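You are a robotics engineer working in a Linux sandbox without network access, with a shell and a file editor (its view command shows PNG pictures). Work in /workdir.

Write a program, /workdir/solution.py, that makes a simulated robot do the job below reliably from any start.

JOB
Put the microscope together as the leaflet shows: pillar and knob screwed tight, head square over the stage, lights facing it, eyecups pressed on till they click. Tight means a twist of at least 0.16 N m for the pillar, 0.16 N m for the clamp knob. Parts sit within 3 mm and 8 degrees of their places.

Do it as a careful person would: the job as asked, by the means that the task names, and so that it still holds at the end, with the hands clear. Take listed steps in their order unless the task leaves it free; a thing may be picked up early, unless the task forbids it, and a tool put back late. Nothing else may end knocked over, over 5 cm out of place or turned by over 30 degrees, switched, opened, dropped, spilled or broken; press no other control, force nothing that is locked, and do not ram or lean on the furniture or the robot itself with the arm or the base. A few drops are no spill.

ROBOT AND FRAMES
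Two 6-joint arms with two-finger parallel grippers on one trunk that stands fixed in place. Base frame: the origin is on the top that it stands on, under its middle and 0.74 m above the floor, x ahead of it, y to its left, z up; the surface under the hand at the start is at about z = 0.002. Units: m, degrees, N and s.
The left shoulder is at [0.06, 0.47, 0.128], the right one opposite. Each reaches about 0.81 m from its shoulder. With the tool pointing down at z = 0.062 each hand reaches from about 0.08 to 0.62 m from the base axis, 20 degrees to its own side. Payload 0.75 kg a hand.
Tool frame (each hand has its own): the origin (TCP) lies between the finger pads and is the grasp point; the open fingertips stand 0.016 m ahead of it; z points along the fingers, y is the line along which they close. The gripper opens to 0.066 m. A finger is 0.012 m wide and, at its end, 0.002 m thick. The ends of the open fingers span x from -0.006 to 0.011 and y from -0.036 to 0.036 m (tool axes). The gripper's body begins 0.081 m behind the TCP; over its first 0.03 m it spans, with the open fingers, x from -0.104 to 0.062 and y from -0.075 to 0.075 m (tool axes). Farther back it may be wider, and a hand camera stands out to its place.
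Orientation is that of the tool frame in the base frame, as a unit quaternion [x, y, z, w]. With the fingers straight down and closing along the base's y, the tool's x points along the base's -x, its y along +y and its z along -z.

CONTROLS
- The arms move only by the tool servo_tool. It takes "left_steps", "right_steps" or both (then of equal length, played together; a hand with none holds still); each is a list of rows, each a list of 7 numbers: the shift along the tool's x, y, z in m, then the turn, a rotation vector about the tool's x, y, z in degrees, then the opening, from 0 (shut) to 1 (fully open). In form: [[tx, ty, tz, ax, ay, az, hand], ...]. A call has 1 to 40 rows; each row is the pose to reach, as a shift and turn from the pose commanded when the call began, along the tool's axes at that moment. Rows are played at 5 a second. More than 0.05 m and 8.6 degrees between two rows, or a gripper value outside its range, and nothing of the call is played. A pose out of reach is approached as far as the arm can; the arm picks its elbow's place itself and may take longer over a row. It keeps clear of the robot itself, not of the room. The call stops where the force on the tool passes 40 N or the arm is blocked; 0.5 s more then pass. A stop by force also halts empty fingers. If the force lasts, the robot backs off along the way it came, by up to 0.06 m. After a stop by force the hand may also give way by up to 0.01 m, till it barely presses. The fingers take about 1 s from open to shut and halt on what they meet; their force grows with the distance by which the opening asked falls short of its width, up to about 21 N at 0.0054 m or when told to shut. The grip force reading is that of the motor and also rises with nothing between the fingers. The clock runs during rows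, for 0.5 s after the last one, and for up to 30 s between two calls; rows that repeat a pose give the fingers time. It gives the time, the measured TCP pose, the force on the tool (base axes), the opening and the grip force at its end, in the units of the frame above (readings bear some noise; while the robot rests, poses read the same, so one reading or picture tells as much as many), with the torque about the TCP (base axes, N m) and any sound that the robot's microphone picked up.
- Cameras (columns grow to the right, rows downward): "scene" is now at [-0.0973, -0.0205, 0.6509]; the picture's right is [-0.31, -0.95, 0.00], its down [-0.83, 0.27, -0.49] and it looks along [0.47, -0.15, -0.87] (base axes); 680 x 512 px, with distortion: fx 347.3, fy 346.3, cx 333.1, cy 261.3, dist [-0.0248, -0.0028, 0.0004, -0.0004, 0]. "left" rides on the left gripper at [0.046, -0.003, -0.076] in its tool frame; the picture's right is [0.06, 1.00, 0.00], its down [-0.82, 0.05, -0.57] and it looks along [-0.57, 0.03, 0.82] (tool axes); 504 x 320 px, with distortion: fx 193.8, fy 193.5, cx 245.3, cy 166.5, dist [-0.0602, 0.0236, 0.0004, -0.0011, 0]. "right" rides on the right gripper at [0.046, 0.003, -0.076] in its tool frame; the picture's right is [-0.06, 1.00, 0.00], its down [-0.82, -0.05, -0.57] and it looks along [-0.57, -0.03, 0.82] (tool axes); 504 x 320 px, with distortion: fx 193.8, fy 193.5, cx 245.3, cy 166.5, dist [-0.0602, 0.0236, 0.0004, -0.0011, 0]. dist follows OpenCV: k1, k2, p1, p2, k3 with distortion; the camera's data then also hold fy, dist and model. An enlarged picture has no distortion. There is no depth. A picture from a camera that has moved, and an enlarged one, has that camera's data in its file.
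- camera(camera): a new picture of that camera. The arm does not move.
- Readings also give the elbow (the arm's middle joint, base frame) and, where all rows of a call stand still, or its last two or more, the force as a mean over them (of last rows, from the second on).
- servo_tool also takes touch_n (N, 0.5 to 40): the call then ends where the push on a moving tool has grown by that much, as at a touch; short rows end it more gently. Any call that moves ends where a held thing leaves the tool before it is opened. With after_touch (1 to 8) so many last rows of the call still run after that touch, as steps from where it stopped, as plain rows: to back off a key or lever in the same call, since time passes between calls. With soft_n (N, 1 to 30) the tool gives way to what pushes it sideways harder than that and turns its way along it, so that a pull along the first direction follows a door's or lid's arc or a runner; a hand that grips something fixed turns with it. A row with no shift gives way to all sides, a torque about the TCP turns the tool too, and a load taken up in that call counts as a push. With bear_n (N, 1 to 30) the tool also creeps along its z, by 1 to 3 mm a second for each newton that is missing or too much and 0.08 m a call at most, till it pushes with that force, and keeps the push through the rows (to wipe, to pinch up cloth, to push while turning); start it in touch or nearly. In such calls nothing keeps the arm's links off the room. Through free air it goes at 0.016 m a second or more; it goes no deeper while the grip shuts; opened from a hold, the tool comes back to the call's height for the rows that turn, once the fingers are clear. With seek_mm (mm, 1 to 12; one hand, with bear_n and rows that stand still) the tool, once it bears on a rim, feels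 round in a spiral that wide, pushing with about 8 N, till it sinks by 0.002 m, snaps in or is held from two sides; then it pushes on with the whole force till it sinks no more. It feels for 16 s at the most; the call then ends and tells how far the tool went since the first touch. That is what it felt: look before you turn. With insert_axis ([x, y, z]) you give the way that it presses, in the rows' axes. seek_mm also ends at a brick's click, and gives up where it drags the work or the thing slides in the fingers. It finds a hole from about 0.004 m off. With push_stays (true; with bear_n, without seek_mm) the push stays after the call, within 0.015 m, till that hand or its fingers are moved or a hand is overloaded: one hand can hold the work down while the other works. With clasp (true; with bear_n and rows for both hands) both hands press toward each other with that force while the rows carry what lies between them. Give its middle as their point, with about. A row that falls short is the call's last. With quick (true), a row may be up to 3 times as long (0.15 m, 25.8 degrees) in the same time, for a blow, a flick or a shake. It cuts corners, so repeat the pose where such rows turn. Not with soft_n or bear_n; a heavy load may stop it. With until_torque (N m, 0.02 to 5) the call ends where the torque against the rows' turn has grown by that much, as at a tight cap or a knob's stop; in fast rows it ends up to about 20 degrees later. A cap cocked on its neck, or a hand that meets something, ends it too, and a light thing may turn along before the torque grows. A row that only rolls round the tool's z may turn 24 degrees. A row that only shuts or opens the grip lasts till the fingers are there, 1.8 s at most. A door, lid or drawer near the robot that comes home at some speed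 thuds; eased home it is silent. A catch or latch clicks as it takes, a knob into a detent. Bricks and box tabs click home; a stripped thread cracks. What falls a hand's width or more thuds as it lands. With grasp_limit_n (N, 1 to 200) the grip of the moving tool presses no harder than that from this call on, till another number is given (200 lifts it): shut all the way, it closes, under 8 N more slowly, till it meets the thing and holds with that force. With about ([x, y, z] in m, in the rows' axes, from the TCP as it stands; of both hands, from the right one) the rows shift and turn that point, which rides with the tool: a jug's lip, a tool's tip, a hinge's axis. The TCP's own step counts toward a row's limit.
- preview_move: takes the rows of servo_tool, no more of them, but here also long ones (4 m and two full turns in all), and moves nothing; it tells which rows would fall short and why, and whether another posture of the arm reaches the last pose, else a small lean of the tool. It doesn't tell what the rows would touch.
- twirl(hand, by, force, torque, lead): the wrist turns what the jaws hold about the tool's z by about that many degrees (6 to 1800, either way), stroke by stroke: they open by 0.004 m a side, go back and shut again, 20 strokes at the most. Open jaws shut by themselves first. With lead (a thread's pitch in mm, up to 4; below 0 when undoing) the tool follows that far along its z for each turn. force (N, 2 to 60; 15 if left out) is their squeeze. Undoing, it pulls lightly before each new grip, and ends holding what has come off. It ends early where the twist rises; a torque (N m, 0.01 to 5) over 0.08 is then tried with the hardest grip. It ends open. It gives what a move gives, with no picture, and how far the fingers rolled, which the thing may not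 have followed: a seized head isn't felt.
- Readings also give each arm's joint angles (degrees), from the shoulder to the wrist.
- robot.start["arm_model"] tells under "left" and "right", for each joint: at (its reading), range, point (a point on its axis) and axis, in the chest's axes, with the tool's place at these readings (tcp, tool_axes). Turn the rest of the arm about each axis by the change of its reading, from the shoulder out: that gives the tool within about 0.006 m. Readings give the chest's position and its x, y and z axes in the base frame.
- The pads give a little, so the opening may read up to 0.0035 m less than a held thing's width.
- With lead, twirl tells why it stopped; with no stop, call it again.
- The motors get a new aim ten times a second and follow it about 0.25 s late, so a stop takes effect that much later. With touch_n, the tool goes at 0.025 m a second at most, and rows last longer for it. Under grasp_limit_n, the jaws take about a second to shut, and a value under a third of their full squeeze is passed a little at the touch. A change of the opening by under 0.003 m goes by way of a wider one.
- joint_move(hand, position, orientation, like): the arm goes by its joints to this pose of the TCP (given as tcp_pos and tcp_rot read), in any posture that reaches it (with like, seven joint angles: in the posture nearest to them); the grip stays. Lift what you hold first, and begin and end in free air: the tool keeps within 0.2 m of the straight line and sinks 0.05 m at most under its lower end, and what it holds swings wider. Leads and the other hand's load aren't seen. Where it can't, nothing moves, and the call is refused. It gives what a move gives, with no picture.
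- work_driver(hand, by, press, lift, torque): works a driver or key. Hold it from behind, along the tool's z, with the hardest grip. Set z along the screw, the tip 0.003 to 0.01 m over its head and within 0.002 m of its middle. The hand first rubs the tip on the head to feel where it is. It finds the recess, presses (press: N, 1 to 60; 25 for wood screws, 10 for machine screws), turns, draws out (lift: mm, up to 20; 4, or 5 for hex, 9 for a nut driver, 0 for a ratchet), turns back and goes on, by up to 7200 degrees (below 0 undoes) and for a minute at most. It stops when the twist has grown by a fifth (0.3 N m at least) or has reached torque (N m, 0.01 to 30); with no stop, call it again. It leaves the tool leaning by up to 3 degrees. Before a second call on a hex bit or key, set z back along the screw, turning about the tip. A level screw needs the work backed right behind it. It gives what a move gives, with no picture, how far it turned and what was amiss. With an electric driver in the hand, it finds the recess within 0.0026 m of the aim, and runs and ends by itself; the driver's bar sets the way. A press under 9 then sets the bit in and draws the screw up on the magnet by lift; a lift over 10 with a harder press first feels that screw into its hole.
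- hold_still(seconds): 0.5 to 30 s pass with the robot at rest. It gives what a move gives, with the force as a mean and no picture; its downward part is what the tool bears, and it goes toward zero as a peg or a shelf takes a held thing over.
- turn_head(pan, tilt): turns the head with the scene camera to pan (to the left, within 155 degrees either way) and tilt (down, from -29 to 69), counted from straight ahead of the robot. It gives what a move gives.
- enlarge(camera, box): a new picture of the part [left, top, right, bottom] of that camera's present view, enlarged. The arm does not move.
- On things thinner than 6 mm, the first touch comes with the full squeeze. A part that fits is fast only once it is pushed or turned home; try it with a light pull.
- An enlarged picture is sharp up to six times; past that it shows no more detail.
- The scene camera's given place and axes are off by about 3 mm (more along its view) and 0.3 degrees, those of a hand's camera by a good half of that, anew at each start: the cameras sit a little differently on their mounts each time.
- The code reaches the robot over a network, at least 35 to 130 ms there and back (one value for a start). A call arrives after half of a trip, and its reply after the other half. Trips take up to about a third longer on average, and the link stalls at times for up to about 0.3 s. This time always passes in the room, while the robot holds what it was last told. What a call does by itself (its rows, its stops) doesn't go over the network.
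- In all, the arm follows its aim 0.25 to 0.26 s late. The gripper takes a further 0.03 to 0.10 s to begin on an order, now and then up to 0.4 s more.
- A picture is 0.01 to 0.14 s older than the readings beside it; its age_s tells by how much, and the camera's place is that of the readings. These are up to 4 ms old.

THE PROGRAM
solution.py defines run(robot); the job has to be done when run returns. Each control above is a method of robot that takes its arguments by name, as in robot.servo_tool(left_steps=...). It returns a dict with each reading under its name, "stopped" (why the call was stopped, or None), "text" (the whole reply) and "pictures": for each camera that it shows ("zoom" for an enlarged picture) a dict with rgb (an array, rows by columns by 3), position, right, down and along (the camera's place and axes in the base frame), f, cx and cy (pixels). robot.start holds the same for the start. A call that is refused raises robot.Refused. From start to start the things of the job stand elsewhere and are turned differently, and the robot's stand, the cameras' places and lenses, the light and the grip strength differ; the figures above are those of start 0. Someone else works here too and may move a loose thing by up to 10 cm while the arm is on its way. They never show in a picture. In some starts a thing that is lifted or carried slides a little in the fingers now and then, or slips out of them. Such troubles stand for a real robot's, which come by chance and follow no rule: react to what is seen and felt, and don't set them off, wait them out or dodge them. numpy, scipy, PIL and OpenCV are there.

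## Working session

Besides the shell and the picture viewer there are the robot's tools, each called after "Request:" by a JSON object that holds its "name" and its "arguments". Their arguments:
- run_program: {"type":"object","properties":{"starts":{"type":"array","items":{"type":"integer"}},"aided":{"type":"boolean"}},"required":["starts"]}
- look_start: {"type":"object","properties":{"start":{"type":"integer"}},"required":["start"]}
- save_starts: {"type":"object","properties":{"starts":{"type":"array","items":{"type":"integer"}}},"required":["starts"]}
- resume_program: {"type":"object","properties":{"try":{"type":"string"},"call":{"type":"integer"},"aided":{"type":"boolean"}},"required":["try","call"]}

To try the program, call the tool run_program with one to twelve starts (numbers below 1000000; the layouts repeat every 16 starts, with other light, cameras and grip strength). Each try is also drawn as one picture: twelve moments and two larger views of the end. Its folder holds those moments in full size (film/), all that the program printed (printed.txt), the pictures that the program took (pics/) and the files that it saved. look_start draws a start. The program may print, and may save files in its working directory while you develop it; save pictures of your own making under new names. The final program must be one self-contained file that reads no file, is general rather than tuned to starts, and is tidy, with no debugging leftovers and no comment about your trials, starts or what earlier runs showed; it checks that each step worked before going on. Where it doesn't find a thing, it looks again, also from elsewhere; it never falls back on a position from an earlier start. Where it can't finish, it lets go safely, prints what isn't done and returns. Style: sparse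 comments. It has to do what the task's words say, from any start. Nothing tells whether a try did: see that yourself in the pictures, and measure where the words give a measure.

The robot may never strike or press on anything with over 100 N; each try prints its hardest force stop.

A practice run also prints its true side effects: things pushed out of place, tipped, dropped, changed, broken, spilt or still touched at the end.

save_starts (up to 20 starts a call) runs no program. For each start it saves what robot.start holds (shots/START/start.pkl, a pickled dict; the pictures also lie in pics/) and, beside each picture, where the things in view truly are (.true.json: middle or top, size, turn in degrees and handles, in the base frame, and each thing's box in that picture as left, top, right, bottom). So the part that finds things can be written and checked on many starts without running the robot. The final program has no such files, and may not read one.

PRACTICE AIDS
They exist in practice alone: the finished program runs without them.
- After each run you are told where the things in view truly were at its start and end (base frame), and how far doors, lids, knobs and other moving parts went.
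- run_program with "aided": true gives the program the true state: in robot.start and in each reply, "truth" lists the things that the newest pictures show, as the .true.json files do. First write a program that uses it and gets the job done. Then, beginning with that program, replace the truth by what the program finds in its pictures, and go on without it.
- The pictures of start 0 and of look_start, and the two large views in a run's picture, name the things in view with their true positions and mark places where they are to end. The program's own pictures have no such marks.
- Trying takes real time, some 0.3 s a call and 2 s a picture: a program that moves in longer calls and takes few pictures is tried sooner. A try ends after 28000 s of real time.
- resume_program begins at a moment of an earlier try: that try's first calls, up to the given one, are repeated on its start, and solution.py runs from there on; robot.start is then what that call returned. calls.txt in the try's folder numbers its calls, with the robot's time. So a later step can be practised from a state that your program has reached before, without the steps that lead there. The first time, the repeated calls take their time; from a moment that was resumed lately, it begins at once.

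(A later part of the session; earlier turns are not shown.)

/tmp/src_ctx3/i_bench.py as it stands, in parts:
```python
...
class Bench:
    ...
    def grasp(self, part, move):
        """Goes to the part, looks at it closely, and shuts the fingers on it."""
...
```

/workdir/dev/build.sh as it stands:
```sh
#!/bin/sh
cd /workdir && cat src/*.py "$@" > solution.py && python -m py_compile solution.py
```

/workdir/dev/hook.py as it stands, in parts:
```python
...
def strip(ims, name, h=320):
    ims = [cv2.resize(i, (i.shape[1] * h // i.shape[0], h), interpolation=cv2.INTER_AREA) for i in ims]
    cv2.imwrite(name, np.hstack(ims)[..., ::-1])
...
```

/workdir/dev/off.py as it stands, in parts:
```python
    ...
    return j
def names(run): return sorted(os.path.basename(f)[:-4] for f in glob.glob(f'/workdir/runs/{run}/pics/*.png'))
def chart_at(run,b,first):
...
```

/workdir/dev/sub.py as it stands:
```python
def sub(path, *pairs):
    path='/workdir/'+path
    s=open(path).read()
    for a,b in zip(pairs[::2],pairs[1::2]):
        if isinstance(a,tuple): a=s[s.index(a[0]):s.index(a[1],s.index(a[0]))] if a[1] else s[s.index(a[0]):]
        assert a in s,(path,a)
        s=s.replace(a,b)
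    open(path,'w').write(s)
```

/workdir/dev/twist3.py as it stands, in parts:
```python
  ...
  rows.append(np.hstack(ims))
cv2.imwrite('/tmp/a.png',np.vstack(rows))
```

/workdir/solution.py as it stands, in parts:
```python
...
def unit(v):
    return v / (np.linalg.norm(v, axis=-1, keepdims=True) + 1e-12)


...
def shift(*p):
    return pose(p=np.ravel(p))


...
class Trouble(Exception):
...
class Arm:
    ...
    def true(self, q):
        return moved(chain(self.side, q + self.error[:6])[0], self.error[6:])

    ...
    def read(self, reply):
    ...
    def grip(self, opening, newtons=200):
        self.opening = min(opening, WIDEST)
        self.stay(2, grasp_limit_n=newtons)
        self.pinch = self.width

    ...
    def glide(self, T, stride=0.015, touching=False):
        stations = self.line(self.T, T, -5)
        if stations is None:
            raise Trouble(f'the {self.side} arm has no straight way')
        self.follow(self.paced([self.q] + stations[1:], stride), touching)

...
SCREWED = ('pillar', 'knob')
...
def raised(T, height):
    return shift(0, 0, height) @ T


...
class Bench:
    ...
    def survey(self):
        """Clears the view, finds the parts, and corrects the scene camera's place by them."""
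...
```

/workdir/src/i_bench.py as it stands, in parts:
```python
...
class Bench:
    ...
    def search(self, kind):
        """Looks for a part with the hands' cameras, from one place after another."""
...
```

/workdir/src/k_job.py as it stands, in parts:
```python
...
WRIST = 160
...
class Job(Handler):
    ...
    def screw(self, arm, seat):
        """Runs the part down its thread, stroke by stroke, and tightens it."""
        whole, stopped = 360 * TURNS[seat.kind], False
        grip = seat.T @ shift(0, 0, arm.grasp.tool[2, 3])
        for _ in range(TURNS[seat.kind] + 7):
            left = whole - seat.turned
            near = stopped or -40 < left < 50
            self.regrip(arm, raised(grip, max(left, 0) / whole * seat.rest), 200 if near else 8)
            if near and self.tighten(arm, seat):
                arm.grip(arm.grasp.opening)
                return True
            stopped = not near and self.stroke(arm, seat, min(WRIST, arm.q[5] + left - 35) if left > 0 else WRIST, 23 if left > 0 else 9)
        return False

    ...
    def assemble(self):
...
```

```bash
cd /workdir; cat > /tmp/tl.py <<'E'
import sys
for run in sys.argv[1:]:
    c=[l.split() for l in open(f'runs/{run}/calls.txt')]
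    seg=[];segs=[]
    for a,b in zip(c,c[1:]):
        if b[3]=='servo_tool': seg.append((int(b[0]),float(b[1])-float(a[1]),float(b[1])))
        else:
            if len(seg)>45: segs.append(seg)
            seg=[]
    for s in segs[1:]: print(run,s[0][0],s[-1][0],s[0][2],s[-1][2],' '.join(f'{d:.1f}' if d<3 else f'[{n}:{d:.1f}]' for n,d,_ in s),'\n')
E
python3 /tmp/tl.py 045_start171 044_start163 045_start170 045_start168; diff dev/solution_037.py solution.py | grep -n -i -E "knob|regrip|stroke|roll|screw"; ls runs/045_start171/film; L=$(ls runs/04[0-3]*/log.txt | head -1); echo $L; grep -n -i -E "screw|regrip|stroke" $L | head -8; cat dev/hook.py | head -60
```

```text
045_start171 427 537 553.4 796.0 1.9 1.1 1.6 [430:7.9] 1.2 1.0 1.2 [434:3.5] 0.8 1.0 1.8 [438:5.0] 1.2 [440:3.4] 1.0 1.0 2.0 [444:5.0] 1.2 [446:3.4] 1.0 2.0 [449:5.8] 1.2 [451:3.4] 1.0 1.0 0.8 0.8 0.8 2.6 [458:5.0] 1.2 [460:3.4] 1.0 1.0 [463:3.6] [464:3.4] 1.6 [466:3.4] 1.0 1.0 [469:3.4] 2.6 1.6 2.6 1.0 0.8 1.6 0.8 0.8 0.8 0.8 0.8 0.8 0.9 0.8 0.8 0.8 0.9 0.8 0.8 0.8 0.8 0.8 0.8 0.8 0.9 0.7 0.8 1.0 0.8 0.8 0.9 0.8 1.6 1.6 0.8 0.8 [506:3.6] [507:7.8] 1.6 [509:3.4] 1.0 [511:3.7] [512:9.4] 1.6 [514:3.4] 1.0 [516:3.6] [517:8.1] 1.6 [519:3.4] 1.0 [521:3.4] [522:9.8] 1.6 [524:3.4] 1.0 0.8 [527:3.4] [528:11.8] 1.6 [530:3.5] 1.0 0.8 [533:3.4] [534:8.6] 1.1 1.6 1.6 

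044_start163 416 543 525.5 772.6 1.7 0.8 0.8 0.8 0.8 1.4 1.6 1.5 [424:8.2] 1.2 1.0 1.2 [428:3.4] 0.8 1.9 [431:5.0] 1.2 [433:3.4] 0.8 0.7 1.0 1.8 [438:5.8] 1.2 [440:3.3] 1.0 0.8 1.6 [444:3.5] 1.1 [446:3.4] 0.8 1.6 [449:3.4] 1.2 [451:3.3] 1.0 0.8 0.8 0.8 0.8 2.0 [458:4.5] 1.2 [460:3.4] 1.0 1.0 1.0 1.0 0.9 1.0 [467:5.8] 2.7 1.4 2.6 1.3 1.4 1.5 1.2 1.0 0.9 1.6 0.8 0.8 0.8 0.7 1.0 0.8 0.8 0.8 0.8 1.0 0.8 0.7 0.8 0.8 0.8 0.8 0.7 0.9 0.9 0.8 0.8 0.8 0.7 0.8 0.8 0.8 1.6 1.6 0.9 1.0 1.0 1.0 1.0 [511:3.8] [512:7.9] 1.6 [514:3.4] 1.0 [516:3.6] [517:7.7] 1.6 [519:3.4] 1.0 0.8 0.8 [523:3.3] [524:7.8] 1.6 [526:3.5] 1.0 0.8 [529:3.4] [530:7.7] 1.6 [532:3.4] 1.0 [534:3.6] [535:7.7] 1.6 [537:3.4] 0.8 [539:3.4] [540:7.8] 0.9 1.6 1.6 

045_start170 340 398 437.1 542.6 2.1 0.8 0.9 0.8 1.4 1.6 [346:9.0] 1.2 1.1 1.2 [350:3.4] 1.0 0.8 1.8 [354:3.4] 1.3 [356:3.4] 0.8 0.8 1.8 [360:3.4] 1.4 [362:3.4] 0.8 1.8 [365:5.0] 1.3 [367:3.4] 0.8 1.6 [370:3.4] 1.2 [372:3.5] 0.8 1.8 [375:5.8] 1.2 [377:3.4] 0.9 1.7 [380:3.1] 1.2 2.6 0.8 1.4 0.9 0.9 0.8 0.8 0.8 0.8 0.9 0.9 0.8 0.8 1.2 1.0 1.1 1.6 

045_start168 401 460 506.0 610.3 1.8 0.8 1.4 1.6 [405:5.8] 1.1 1.0 1.7 [409:3.3] 1.0 1.8 [412:5.6] 1.6 [414:3.4] 0.8 2.0 [417:3.4] 1.2 [419:3.4] 2.0 [421:4.2] 1.6 [423:3.3] 2.0 [425:4.6] 1.2 [427:3.4] 0.8 1.8 [430:4.1] 1.2 [432:3.4] 0.8 1.0 0.8 2.2 2.5 1.2 2.6 1.2 0.8 0.8 0.7 0.8 0.8 0.8 0.8 0.7 0.8 0.8 0.8 1.0 0.7 0.8 0.8 0.8 1.2 1.0 1.0 1.6 

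30:<     'knob': [((0, 0, 17.5), 33.2, EY, (10.0,), 0), ((0, 0, 17.5), 33.2, EY, (4.0,), 3), ((0, 0, 6), 19.8, EY, (4.5,), 3)],
35:>     'knob': [((0, 0, 17.5), 33.2, EY, (10.0,), 0), ((0, 0, 15), 33.2, EY, (4.0,), 3), ((0, 0, 5), 19.8, EY, (4.0,), 3)],
168:>         mounted = any(s.part for s in self.seats if s.kind in ('bracket', 'knob'))
00_0s.png
01_58s.png
02_112s.png
03_169s.png
04_244s.png
05_352s.png
06_531s.png
07_661s.png
08_815s.png
09_892s.png
10_1030s.png
11_1123s.png
runs/040_start131/log.txt
53:[240 240s] screw True 
176:[518 530s] screw True 


# ---- development only
import pickle, os, time, glob, traceback
np.set_printoptions(precision=1, suppress=True, linewidth=200)
KIND={'microscope base':'base','gooseneck light':'light','stage plate':'plate','focus bracket':'bracket','microscope head':'head','eyepiece':'eyepiece','pillar':'pillar','clamp knob':'knob','eyecup':'eyecup'}
LOG = open('log.txt', 'w')
def log(*a): print(f'[{Spy.n} {Spy.t:.0f}s]', *a, file=LOG, flush=True)
class Spy:
    n = 0; t = 0; truth = []; views = []
    def __init__(self, robot): self.r = robot; self.start = robot.start; self.Refused = robot.Refused
    def __getattr__(self, name):
        def call(**k):
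            if Spy.n > 1700: raise RuntimeError('too many calls')
            try: r = getattr(self.r, name)(**k)
            except self.Refused as e:
                Spy.n += 1; log('REFUSED', name, e); raise
            Spy.n += 1; Spy.t = r.get('time_s', Spy.t)
            if r.get('truth') and k.get('camera') == 'scene':
                Spy.truth = r['truth']
            if name not in ('camera', 'enlarge', 'turn_head'):
                extra = {a: np.round(b, 2).tolist() if isinstance(b, list) else b for a, b in k.items() if not a.endswith('steps') and a not in ('grasp_limit_n', 'insert_axis')}
                s = 'left' if 'left_steps' in k or k.get('hand') == 'left' else 'right'
                keep = [l for l in r['text'].splitlines() if not l.startswith(('left_', 'right_', 'left joints', 'right joints', 'chest', 'head pan', 'truth', 'time_s'))]
                if extra or r.get('stopped') or keep:
                    log('    >', name, extra, 'F', r.get(s + '_mean force', r[s + '_force']), 'Tq', r[s + '_torque'], 'w', r[s + '_grip_width'], '|', ' / '.join(keep)[:400])
            return r
        return call
def draw(view, bodies, others=(), k=1):
    im = (np.clip(view.rgb * 0.85, 0, 1) ** 0.7 * 255).astype(np.uint8)
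    im = cv2.resize(im, None, fx=k, fy=k, interpolation=cv2.INTER_CUBIC)
    for b in bodies:
        o = Outline(view, b, list(bodies) + list(others), spacing=5, most=500)
        o.search(3)
        for p, t, fa in zip(o.at, o.match(1.2)[1], o.faint):
            cv2.circle(im, tuple(np.round(((p + .5) * k - .5) * 16).astype(int)), 12, ((0, 255, 255) if fa else (0, 255, 0)) if t > .25 else ((255, 0, 255) if fa else (255, 0, 0)), -1, cv2.LINE_AA, 4)
    return im
def strip(ims, name, h=320):
    ims = [cv2.resize(i, (i.shape[1] * h // i.shape[0], h), interpolation=cv2.INTER_AREA) for i in ims]
    cv2.imwrite(name, np.hstack(ims)[..., ::-1])
def pr(d): return f'{d[:3] * 1000} {np.degrees(d[3:])}'
def wrap_log(cls, name, after=None, before=None):
    f = getattr(cls, name)
    def g(self, *a, **k):
        t0 = time.process_time()
        if before: before(self, *a, **k)
        r = f(self, *a, **k)
        if after:
            cpu = time.process_time() - t0
            log(name, after(self, r, *a), f'cpu {cpu:.0f}' * (cpu > 3))
        return r
    setattr(cls, name, g)
wrap_log(Bench, 'sight', before=lambda s, arm, views, *a: setattr(Spy, 'views', views))
_look = Bench.look
def look(self, arm, subjects, *a, **k):
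    T0 = arm.T; L = {b: b.local for b in subjects}; q = None
    try:
        _look(self, arm, subjects, *a, **k)
        q = {b: max(quality(v, b, self.parts + self.robot_bodies()) for v in Spy.views if not v.robot_then) for b in subjects}
        log('  look', arm.side[0], 'hand', pr(gap(T0, arm.T)), '|', ' | '.join(f'{b.kind} q={q[b]:.2f} {pr(gap(L[b], b.local))}' for b in subjects))
```

View /workdir/runs/045_start171/film.png

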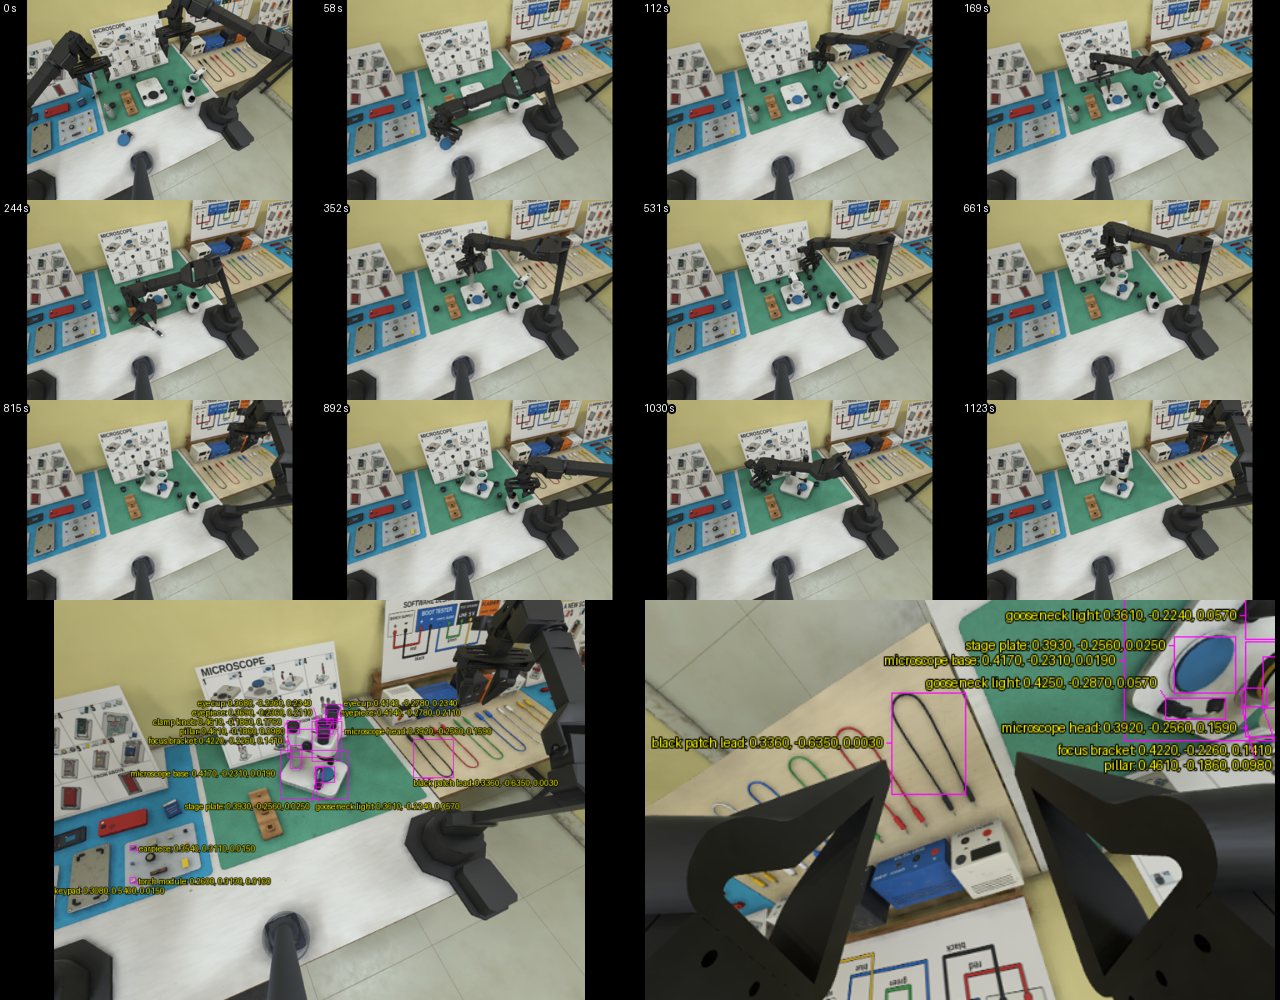

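```bash
cd /workdir; awk 'NR>1 && $1>536 && $1<680 {printf "%s%s%.1f ", ($1%10==0? "|"$1"@"$2"|":""), ($4=="servo_tool"?"":substr($4,1,1)), $2-p} {p=$2}' runs/045_start171/calls.txt; echo; sed -n 150,177p runs/040_start131/log.txt | cut -c1-200; python3 - <<'E'
import glob,re,numpy as np,collections
W=collections.defaultdict(list)
for f in sorted(glob.glob('/workdir/runs/0[34]*/log.txt')):
    ws=[]
    for l in open(f):
        m=re.search(r"until_torque.* w ([0-9.]+)",l)
        if m: ws.append(float(m[1])*1000)
        if '] screw ' in l:
            if len(ws)>1:
                W['knob' if ws[0]>30.7 else 'pillar']+=ws
                if np.ptp(ws)>1.6: print(f.split('/')[3],np.round(ws,1),l.strip())
            ws=[]
for k,v in W.items(): print(k,len(v),np.percentile(v,[0,1,5,50,95,100]).round(1))
E
```

```text
1.6 c0.1 e0.1 |540@796.3|e0.1 c4.5 e0.1 e0.1 h5.2 1.0 1.0 h1.1 1.0 1.0 |550@815.1|3.8 c0.1 e0.2 e0.1 e0.1 e0.1 e0.1 e0.1 e0.1 e0.1 |560@816.2|e0.1 e9.1 3.0 c0.1 e0.1 h3.5 1.0 1.0 h1.1 1.0 |570@837.1|1.0 3.1 c0.0 e0.2 e0.1 e0.1 e0.1 e0.1 e0.1 e0.2 |580@841.2|e0.1 e0.1 e4.5 3.5 c0.2 1.0 c0.1 e0.1 2.0 1.0 |590@853.8|c0.1 e0.1 2.0 1.0 0.9 1.1 1.4 1.2 2.2 1.0 |600@866.5|1.8 1.2 1.2 0.8 0.8 0.8 0.8 0.8 1.2 0.9 |610@876.0|1.0 0.8 1.2 1.0 1.0 1.6 c0.0 e0.2 e0.1 e1.3 |620@888.0|4.8 3.6 c0.1 c0.3 e0.1 2.1 c0.1 e0.1 1.6 0.9 |630@898.1|1.2 1.4 1.7 4.8 2.1 c0.1 e0.1 e0.1 2.1 0.7 |640@911.3|c0.1 e0.1 e0.1 2.0 0.8 1.4 1.4 1.4 1.6 1.5 |650@923.0|1.4 1.6 1.0 c0.1 e0.1 e0.1 2.4 1.0 1.0 0.8 |660@931.2|c0.1 e0.0 e0.2 2.3 1.2 1.8 c0.1 e0.1 e0.1 e3.0 |670@944.9|4.9 4.8 1.2 c0.1 1.0 c0.0 e0.1 1.4 c0.1 e0.1 
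[361 378s]     > servo_tool {'until_torque': 0.1} F [-1.1, -3.8, -0.2] Tq [-0.01, -0.04, 0.08] w 0.033 | 
[361 378s] roll False q5 159 T [ 409.7 -176.3  192.7] tq 0.08 F [-1.1 -3.8 -0.2] w 33.0 
[363 383s] roll False q5 -159 T [ 409.7 -175.1  194.1] tq -0.03 F [-1.5 -2.8 -1.9] w 44.1 
[364 384s]       glide [-1.3 -0.7 -3.9] [ 0.2  0.2 -0. ] -> [-0.1  0.4 -2.8] [ 0.3 -0.1 -0.9] F [5.1 5.5 2.1]
[365 385s]       glide [-0.1  0.4 -2.8] [ 0.3 -0.1 -0.9] -> [-0.2 -0.7  1.2] [-0.5 -0.   0. ] F [5.5 6.1 1.3]
[367 391s]     > servo_tool {'until_torque': 0.1} F [4.8, 4.1, 0.1] Tq [0.05, -0.06, 0.07] w 0.0332 | 
[367 391s] roll False q5 160 T [ 409.4 -176.4  188.6] tq 0.07 F [4.8 4.1 0.1] w 33.2 
[369 396s] roll False q5 -159 T [ 408.8 -177.5  189.1] tq -0.04 F [ 1.8  2.  -0.2] w 44.0 
[370 396s]       glide [-0.5  1.7 -0.1] [-0.4  0.1  0. ] -> [-0.8  2.  -1.1] [-0.1  0.3 -0.5] F [-4.7 -4.8 -2.5]
[371 397s]       glide [-0.8  2.  -1.1] [-0.1  0.3 -0.5] -> [-0.2 -0.5  0.4] [0.2 0.2 0.1] F [-4.5 -3.5 -3.3]
[373 404s]     > servo_tool {'until_torque': 0.1} F [0.3, -1.0, 2.0] Tq [-0.08, 0.09, 0.05] w 0.0329 | 
[373 404s] roll False q5 159 T [ 409.6 -176.2  188. ] tq 0.05 F [ 0.3 -1.   2. ] w 32.9 
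[375 408s] roll False q5 -158 T [ 409.5 -173.3  188.3] tq -0.04 F [0.1 0.7 0.8] w 44.3 
[376 409s]       glide [-1.1 -2.5 -0.4] [0.2 0.1 0. ] -> [-0.5 -0.8 -0.7] [ 0.2 -0.3 -0.7] F [6.2 5.8 2.6]
[378 415s]     > servo_tool {'until_torque': 0.1} F [5.9, 4.5, 0.3] Tq [-0.09, 0.01, 0.04] w 0.0333 | 
[378 415s] roll False q5 159 T [ 409.5 -176.8  187.7] tq 0.04 F [5.9 4.5 0.3] w 33.3 
[380 419s] roll False q5 -158 T [ 408.6 -177.9  188.3] tq -0.04 F [2.3 2.5 0. ] w 44.0 
[381 420s]       glide [-0.3  2.1 -1.6] [ 0.  -0.2 -0. ] -> [-0.5  0.1  1.2] [ 0.   0.4 -0.6] F [2.1 0.8 2.8]
[383 426s]     > servo_tool {'until_torque': 0.1} F [2.2, -1.1, -0.9] Tq [0.0, -0.11, 0.1] w 0.0333 | 
[383 426s] roll False q5 66 T [ 410.4 -176.6  182.9] tq 0.1 F [ 2.2 -1.1 -0.9] w 33.3 
[385 429s] roll False q5 -158 T [ 407.9 -176.1  182.6] tq -0.04 F [0.9 1.2 0. ] w 44.2 
[386 430s]       glide [0.5 0.3 3.3] [ 0.4 -0.1  0. ] -> [1.4 1.1 1.3] [-0.1 -0.8 -0.6] F [-0.4  0.6 -2. ]
[387 431s]       glide [1.4 1.1 1.3] [-0.1 -0.8 -0.6] -> [-0.2  1.1 -1.1] [ 0.1  0.3 -0.1] F [ 1.2  0.5 -0.8]
[423 458s] PROBE ('knob', True, 2124, [(-156.7, 0.07, -0.3), (-155.2, 0.1, -4.7), (-153.8, 0.12, 0.5), (-152.7, 0.11, -0.9), (-151.1, 0.11, 0.0), (-149.6, 0.12, 0.0), (-147.9, 0.13, 0.7), (-146.4, 0.1
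[470 493s] PROBE ('knob', True, 2124, [(-110.0, 0.22, -1.7), (-110.5, -0.34, -0.6), (-112.2, -0.35, -0.6), (-113.6, -0.31, -0.3), (-115.4, -0.35, 0.3), (-116.6, -0.36, 0.0), (-118.3, -0.35, -2.0), (-1
[517 528s] PROBE ('knob', True, 2124, [(-172.2, -0.48, -0.1), (-172.3, -0.18, -0.4), (-171.9, 0.09, -0.7), (-170.5, 0.09, 0.5), (-169.0, 0.07, 0.0), (-167.5, 0.1, -0.6), (-166.1, 0.06, 0.4), (-164.7, 
[518 530s] screw True 
[521 533s]       glide [-0.6  0.  40. ] [0. 0. 0.] -> [-0.2 -0.2  1.2] [-0.  -0.1 -0.1] F [-5.6 -5.4 -2.4]
033_start17 [31.2 30.8 30.8 32.2 33.  32.6 33.  32.8 32.9 33. ] [724 1031s] screw True
033_start73 [32.2 31.1 32.8 32.8 32.9 31.3 33.  31. ] [531 794s] screw True
036_start116 [30.  32.7 32.9 32.9 33.2 32.8 33. ] [464 745s] screw True
038_start152 [30.7 32.9 33.  33.1 32.9 33.  32.9] [526 707s] screw True
038_start157 [32.3 32.9 32.9 33.  31.6 31.3 31. ] [507 643s] screw True
pillar 201 [28.1 28.6 28.9 29.4 29.8 33.2]
knob 305 [30.7 31.  32.1 32.9 33.2 33.5]
```

```bash
cd /workdir; python3 - <<'E'
import glob,os,cv2,json,numpy as np
def seq(run):
    fs=sorted([f for f in glob.glob(f'runs/{run}/pics/*.png')],key=lambda f:int(os.path.basename(f).split('_')[0]))
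    k=[int(os.path.basename(f).split('_')[0]) for f in fs]
    g=[i for i in range(1,len(k)) if k[i]-k[i-1]>45][-1]
    return fs,g
ims=[]
def add(f):
    im=cv2.imread(f); s=390/max(im.shape[:2]); im=cv2.resize(im,None,fx=s,fy=s,interpolation=cv2.INTER_AREA); c=np.zeros((390,390,3),np.uint8); c[:im.shape[0],:im.shape[1]]=im
    cv2.putText(c,f.split('/')[1][9:]+' '+os.path.basename(f)[:-4],(3,16),0,0.55,(0,0,255),2); ims.append(c)
fs,g=seq('045_start171'); print([os.path.basename(f)[:-4] for f in fs[g-3:g+42]])
for i in (-3,-2,-1,0,1,2): add(fs[g+i])
rs=[i for i in range(g+6,g+45) if fs[i].endswith('right.png')][:4]
for i in rs[:3]: add(fs[i+1])
add(fs[rs[3]+2])
for r in ('045_start170','045_start169'):
    fs,g=seq(r); add(fs[g+2])
cv2.imwrite('/tmp/a.png',np.vstack([np.hstack(ims[i:i+4]) for i in range(0,12,4)]))
E
grep -h "PROBE ('knob'" runs/0*/log.txt | cut -c1-50 | awk '{print $6}' | sort | uniq -c
```

```text
['457_right', '458_zoom', '459_zoom', '578_right', '579_zoom', '580_zoom', '581_right', '582_zoom', '583_zoom', '592_scene', '593_zoom', '594_zoom', '595_zoom', '596_zoom', '597_zoom', '598_zoom', '599_zoom', '600_zoom', '601_zoom', '602_zoom', '604_right', '605_zoom', '613_scene', '614_zoom', '615_zoom', '616_zoom', '617_zoom', '618_zoom', '619_zoom', '620_zoom', '621_zoom', '622_zoom', '623_zoom', '625_scene', '627_right', '628_zoom', '631_right', '632_zoom', '657_right', '658_zoom', '659_zoom', '660_zoom', '663_scene', '664_right', '665_zoom']
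      9 2124,
      3 2125,
```

View /tmp/a.png

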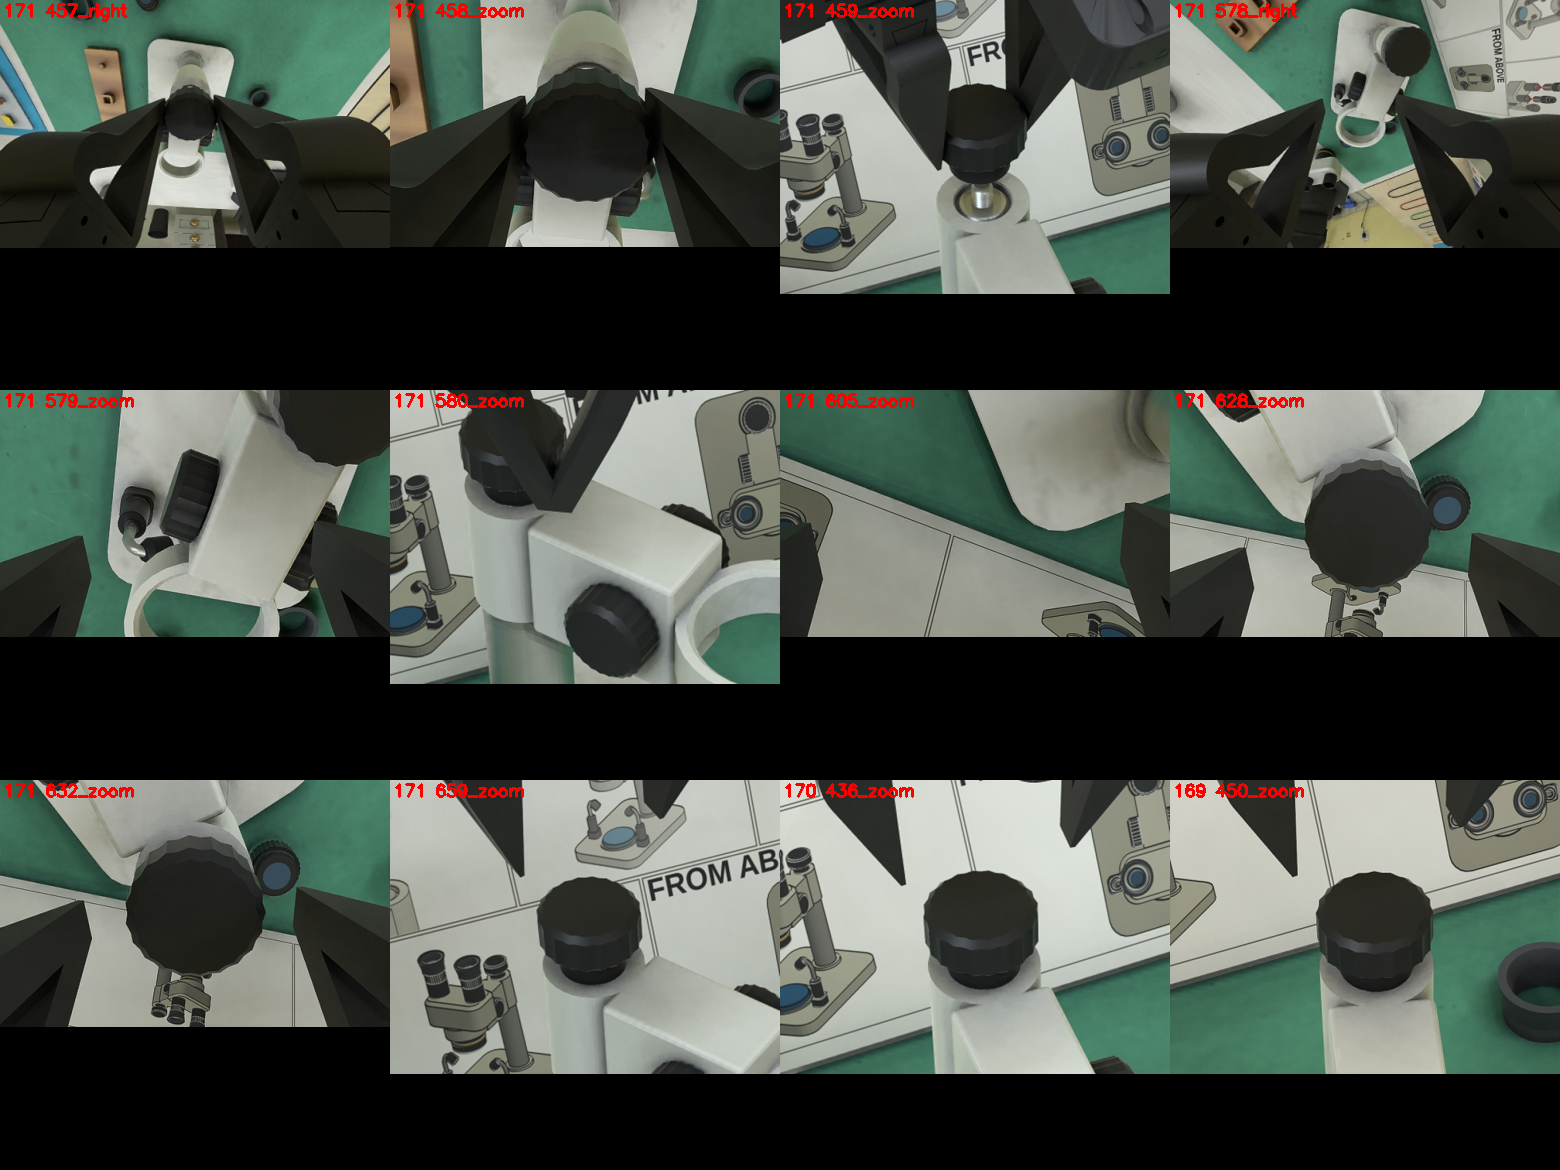

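```bash
cd /workdir; cat > /tmp/fix.py <<'E'
exec(open('/workdir/dev/sub.py').read())
sub('src/k_job.py',
'''            near = stopped or -40 < left < 50
            self.regrip(arm, raised(grip, max(left, 0) / whole * seat.rest), 200 if near else 8)
''','''            near, height = stopped or -40 < left < 50, max(left, 0) / whole * seat.rest
            self.regrip(arm, raised(grip, height), 200 if near else 8)
            if arm.width < arm.grasp.width - 0.004:
                arm.held.T = raised(seat.T, height)
                raise Trouble(f'the {seat.kind} has got out of the fingers')
''')
E
python3 /tmp/fix.py; cat > dev/inject_screw.py <<'E'


_regrip, COUNTS = Job.regrip, []
def regrip(self, arm, T, newtons):
    COUNTS.append(arm.held.kind)
    if arm.held.kind == 'knob' and COUNTS.count('knob') == 3:
        q = arm.q.copy(); q[5] = -WRIST
        arm.grip(0)
        arm.glide(shift(0.022 * unit(arm.true(q)[:3, 0] * (1, 1, 0))) @ arm.T, 0.004, touching=True)
        print('shifted')
    _regrip(self, arm, T, newtons)
    print('regrip', arm.held.kind, newtons, round(arm.width * 1000, 1), [round(s.turned) for s in self.seats if s.kind in SCREWED])
Job.regrip = regrip
MOST_SETBACKS = 3
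def run(robot):
    job = Job(robot)
    job.survey()
    job.steps = job.steps[2:5]
    job.head.askew = lambda mm: False
    job.assemble()
    print([(s.kind, s.fast, round(s.turned)) for s in job.seats if s.part])
    raise SystemExit('end of the staged test')
E
dev/build.sh; cp solution.py dev/solution_047.py; sed -i "s/raise SystemExit/raise RuntimeError/" dev/inject_screw.py; dev/build.sh dev/inject_screw.py
```

```text
(no output)
```

Request:
{"name": "run_program", "arguments": {"starts": [171,170], "aided": true}}

```text
start 171: the program crashed; ended at 474 s after 370 calls; force stops 0; side effects: none; picture: runs/046_start171/film.png
truly, at the start (base frame, m): microscope base middle [0.35, -0.192, 0.019], turned -91.0 degrees; gooseneck light middle [0.465, 0.11, 0.009], turned 117.0 degrees; gooseneck light middle [0.159, 0.021, 0.008], turned 113.0 degrees; stage plate middle [0.14, 0.045, 0.004], turned -26.0 degrees; focus bracket middle [0.34, -0.512, 0.025], turned -160.0 degrees; microscope head middle [0.199, -0.35, 0.053], turned 164.0 degrees; eyepiece middle [0.491, -0.129, 0.022], turned 118.0 degrees; eyepiece middle [0.293, -0.324, 0.022], turned -132.0 degrees; pillar middle [0.28, 0.06, 0.076], turned -161.0 degrees; clamp knob middle [0.349, 0.044, 0.014], turned -135.0 degrees; eyecup middle [0.365, -0.331, 0.012], turned 27.0 degrees; eyecup middle [0.475, -0.026, 0.012], turned 84.0 degrees; peg rack middle [0.335, -0.045, 0.013], turned -90.0 degrees; phone camera middle [0.354, 0.175, 0.016], turned -90.0 degrees; earphone jack middle [0.308, 0.175, 0.016], turned -90.0 degrees; sim card middle [0.26, 0.187, 0.013], turned -90.0 degrees
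truly, at the end (base frame, m): microscope base middle [0.373, -0.217, 0.019], turned -71.0 degrees; gooseneck light middle [0.465, 0.11, 0.009], turned 117.0 degrees; gooseneck light middle [0.159, 0.021, 0.008], turned 113.0 degrees; stage plate middle [0.14, 0.045, 0.004], turned -26.0 degrees; focus bracket middle [0.379, -0.215, 0.141], turned -71.0 degrees; microscope head middle [0.199, -0.35, 0.053], turned 164.0 degrees; eyepiece middle [0.491, -0.129, 0.022], turned 118.0 degrees; eyepiece middle [0.293, -0.324, 0.022], turned -132.0 degrees; pillar middle [0.432, -0.197, 0.098], turned 45.0 degrees; clamp knob middle [0.432, -0.197, 0.176], turned 18.0 degrees; eyecup middle [0.365, -0.331, 0.012], turned 27.0 degrees; eyecup middle [0.475, -0.026, 0.012], turned 84.0 degrees; keypad middle [0.308, 0.54, 0.015], turned -87.0 degrees; black patch lead middle [0.336, -0.635, 0.003]; torch module middle [0.26, 0.313, 0.016], turned -90.0 degrees; earpiece middle [0.354, 0.311, 0.015], turned -90.0 degrees
regrip pillar 8 30.0 [311, 0]
regrip pillar 8 29.4 [629, 0]
regrip pillar 8 29.3 [948, 0]
regrip pillar 200 29.3 [1045, 0]
regrip knob 8 32.8 [1045, 309]
regrip knob 8 33.4 [1045, 627]
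shifted
regrip knob 8 24.5 [1045, 945]
Setback: the knob has got out of the fingers.
regrip knob 8 33.0 [1045, 945]
regrip knob 8 33.0 [1045, 1264]
regrip knob 8 32.9 [1045, 1582]
regrip knob 8 33.0 [1045, 1900]
regrip knob 200 32.6 [1045, 2124]
[('pillar', True, 1045), ('bracket', True, 0), ('knob', True, 2124)]
Traceback (most recent call last):
  File "solution.py", line 2391, in run
    raise RuntimeError('end of the staged test')
RuntimeError: end of the staged test

start 170: the program crashed; ended at 465 s after 357 calls; force stops 0; side effects: none; picture: runs/046_start170/film.png
truly, at the start (base frame, m): microscope base middle [0.345, -0.195, 0.019], turned -90.0 degrees; gooseneck light middle [0.259, -0.106, 0.017], turned -106.0 degrees; gooseneck light middle [0.482, 0.004, 0.009], turned -120.0 degrees; stage plate middle [0.132, 0.021, 0.004], turned 66.0 degrees; focus bracket middle [0.341, -0.486, 0.025], turned 88.0 degrees; microscope head middle [0.315, -0.37, 0.054], turned 178.0 degrees; eyepiece middle [0.432, -0.314, 0.022], turned -7.0 degrees; eyepiece middle [0.442, -0.415, 0.022], turned 133.0 degrees; pillar middle [0.184, -0.143, 0.074], turned -46.0 degrees; clamp knob middle [0.197, 0.106, 0.012], turned 163.0 degrees; eyecup middle [0.425, 0.051, 0.012], turned -129.0 degrees; eyecup middle [0.256, 0.024, 0.012], turned -74.0 degrees; peg rack middle [0.35, -0.056, 0.013], turned -96.0 degrees; earphone jack middle [0.308, 0.175, 0.016], turned -90.0 degrees; phone camera middle [0.354, 0.175, 0.016], turned -90.0 degrees; sim card middle [0.26, 0.187, 0.013], turned -90.0 degrees
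truly, at the end (base frame, m): microscope base middle [0.367, -0.219, 0.019], turned -71.0 degrees; gooseneck light middle [0.259, -0.106, 0.016], turned -105.0 degrees; gooseneck light middle [0.482, 0.004, 0.009], turned -120.0 degrees; stage plate middle [0.132, 0.021, 0.004], turned 66.0 degrees; focus bracket middle [0.372, -0.214, 0.141], turned -75.0 degrees; microscope head middle [0.315, -0.37, 0.054], turned 178.0 degrees; eyepiece middle [0.432, -0.314, 0.022], turned -7.0 degrees; eyepiece middle [0.442, -0.415, 0.022], turned 133.0 degrees; pillar middle [0.426, -0.199, 0.098], turned 142.0 degrees; clamp knob middle [0.426, -0.199, 0.176], turned -81.0 degrees; eyecup middle [0.425, 0.051, 0.012], turned -129.0 degrees; eyecup middle [0.256, 0.024, 0.012], turned -74.0 degrees; black patch lead middle [0.336, -0.635, 0.003]; torch module middle [0.26, 0.313, 0.016], turned -90.0 degrees; microphone middle [0.308, 0.315, 0.014], turned -90.0 degrees; earpiece middle [0.354, 0.311, 0.015], turned -90.0 degrees
regrip pillar 8 29.5 [308, 0]
regrip pillar 8 29.1 [626, 0]
regrip pillar 8 29.6 [943, 0]
regrip pillar 200 29.2 [1044, 0]
regrip knob 8 33.1 [1044, 309]
regrip knob 8 32.6 [1044, 627]
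shifted
regrip knob 8 26.8 [1044, 945]
Setback: the knob has got out of the fingers.
regrip knob 8 33.1 [1044, 945]
regrip knob 8 33.2 [1044, 1264]
regrip knob 8 32.9 [1044, 1581]
regrip knob 8 32.7 [1044, 1899]
regrip knob 200 32.0 [1044, 2124]
regrip knob 8 33.2 [1044, 2228]
regrip knob 200 32.4 [1044, 2279]
[('pillar', True, 1044), ('bracket', True, 0), ('knob', True, 2279)]
Traceback (most recent call last):
  File "solution.py", line 2391, in run
    raise RuntimeError('end of the staged test')
RuntimeError: end of the staged test
```

```bash
cd /workdir; dev/build.sh; cmp solution.py dev/solution_047.py && echo clean
```

```text
clean
```

Request:
{"name": "run_program", "arguments": {"starts": [179,187]}}

```text
start 179: the program ran to its end; ended at 927 s after 744 calls; force stops 0; side effects: none; picture: runs/047_start179/film.png
truly, at the start (base frame, m): microscope base middle [0.345, -0.174, 0.019], turned -92.0 degrees; gooseneck light middle [0.219, -0.364, 0.008], turned 165.0 degrees; gooseneck light middle [0.429, -0.028, 0.009], turned 99.0 degrees; stage plate middle [0.181, 0.063, 0.005], turned -176.0 degrees; focus bracket middle [0.429, -0.438, 0.025], turned -22.0 degrees; microscope head middle [0.314, -0.31, 0.054], turned -1.0 degrees; eyepiece middle [0.469, -0.317, 0.022], turned 40.0 degrees; eyepiece middle [0.404, -0.308, 0.022], turned -171.0 degrees; pillar middle [0.191, -0.194, 0.074], turned 172.0 degrees; clamp knob middle [0.501, -0.057, 0.014], turned 179.0 degrees; eyecup middle [0.491, -0.199, 0.012], turned -54.0 degrees; eyecup middle [0.433, 0.04, 0.012], turned 5.0 degrees; peg rack middle [0.335, -0.045, 0.013], turned -90.0 degrees; earphone jack middle [0.308, 0.175, 0.016], turned -90.0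 degrees; phone camera middle [0.354, 0.175, 0.016], turned -90.0 degrees; sim card middle [0.26, 0.187, 0.013], turned -90.0 degrees
truly, at the end (base frame, m): microscope base middle [0.345, -0.175, 0.019], turned -93.0 degrees; gooseneck light middle [0.312, -0.128, 0.057], turned -94.0 degrees; gooseneck light middle [0.307, -0.219, 0.057], turned 87.0 degrees; stage plate middle [0.31, -0.173, 0.025], turned -106.0 degrees; focus bracket middle [0.351, -0.175, 0.141], turned -94.0 degrees; microscope head middle [0.309, -0.173, 0.159], turned 86.0 degrees; eyepiece middle [0.31, -0.142, 0.211], turned 62.0 degrees; eyepiece middle [0.306, -0.203, 0.211], turned -146.0 degrees; pillar middle [0.407, -0.178, 0.098], turned -80.0 degrees; clamp knob middle [0.406, -0.178, 0.176], turned 80.0 degrees; eyecup middle [0.305, -0.203, 0.234], turned 31.0 degrees; eyecup middle [0.31, -0.142, 0.234], turned -154.0 degrees; black patch lead middle [0.336, -0.635, 0.003]; torch module middle [0.26, 0.313, 0.016], turned -90.0 degrees; earpiece middle [0.354, 0.311, 0.015], turned -90.0 degrees; round loudspeaker middle [0.308, 0.269, 0.016], turned -90.0 degrees
Setback: the bracket is not where it was.
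The microscope is put together.

start 187: the program ran to its end; ended at 980 s after 816 calls; force stops 0; side effects: none; picture: runs/047_start187/film.png
truly, at the start (base frame, m): microscope base middle [0.35, -0.192, 0.019], turned -91.0 degrees; gooseneck light middle [0.465, 0.11, 0.009], turned 117.0 degrees; gooseneck light middle [0.159, 0.021, 0.008], turned 113.0 degrees; stage plate middle [0.14, 0.045, 0.004], turned -26.0 degrees; focus bracket middle [0.34, -0.512, 0.025], turned -160.0 degrees; microscope head middle [0.199, -0.35, 0.053], turned 164.0 degrees; eyepiece middle [0.491, -0.129, 0.022], turned 118.0 degrees; eyepiece middle [0.293, -0.324, 0.022], turned -132.0 degrees; pillar middle [0.28, 0.06, 0.076], turned -161.0 degrees; clamp knob middle [0.349, 0.044, 0.014], turned -135.0 degrees; eyecup middle [0.365, -0.331, 0.012], turned 27.0 degrees; eyecup middle [0.475, -0.026, 0.012], turned 84.0 degrees; phone camera middle [0.354, 0.175, 0.016], turned -90.0 degrees; earphone jack middle [0.308, 0.175, 0.016], turned -90.0 degrees; peg rack middle [0.335, -0.045, 0.013], turned -90.0 degrees; sim card middle [0.26, 0.187, 0.013], turned -90.0 degrees
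truly, at the end (base frame, m): microscope base middle [0.386, -0.203, 0.019], turned -57.0 degrees; gooseneck light middle [0.332, -0.184, 0.057], turned -57.0 degrees; gooseneck light middle [0.381, -0.26, 0.057], turned 123.0 degrees; stage plate middle [0.356, -0.222, 0.025], turned 49.0 degrees; focus bracket middle [0.391, -0.2, 0.141], turned -58.0 degrees; microscope head middle [0.355, -0.222, 0.159], turned -56.0 degrees; eyepiece middle [0.337, -0.197, 0.211], turned 132.0 degrees; eyepiece middle [0.371, -0.249, 0.211], turned -1.0 degrees; pillar middle [0.438, -0.17, 0.098], turned -49.0 degrees; clamp knob middle [0.438, -0.17, 0.176], turned 31.0 degrees; eyecup middle [0.371, -0.249, 0.234], turned 93.0 degrees; eyecup middle [0.336, -0.198, 0.234], turned 42.0 degrees; black patch lead middle [0.336, -0.635, 0.003]; torch module middle [0.26, 0.313, 0.016], turned -90.0 degrees; earpiece middle [0.354, 0.311, 0.015], turned -90.0 degrees; round loudspeaker middle [0.308, 0.269, 0.016], turned -90.0 degrees
Setback: the knob has got out of the fingers.
The microscope is put together.
```

```bash
cd /workdir; cmp solution.py dev/solution_047.py && echo clean
```

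```text
clean
```

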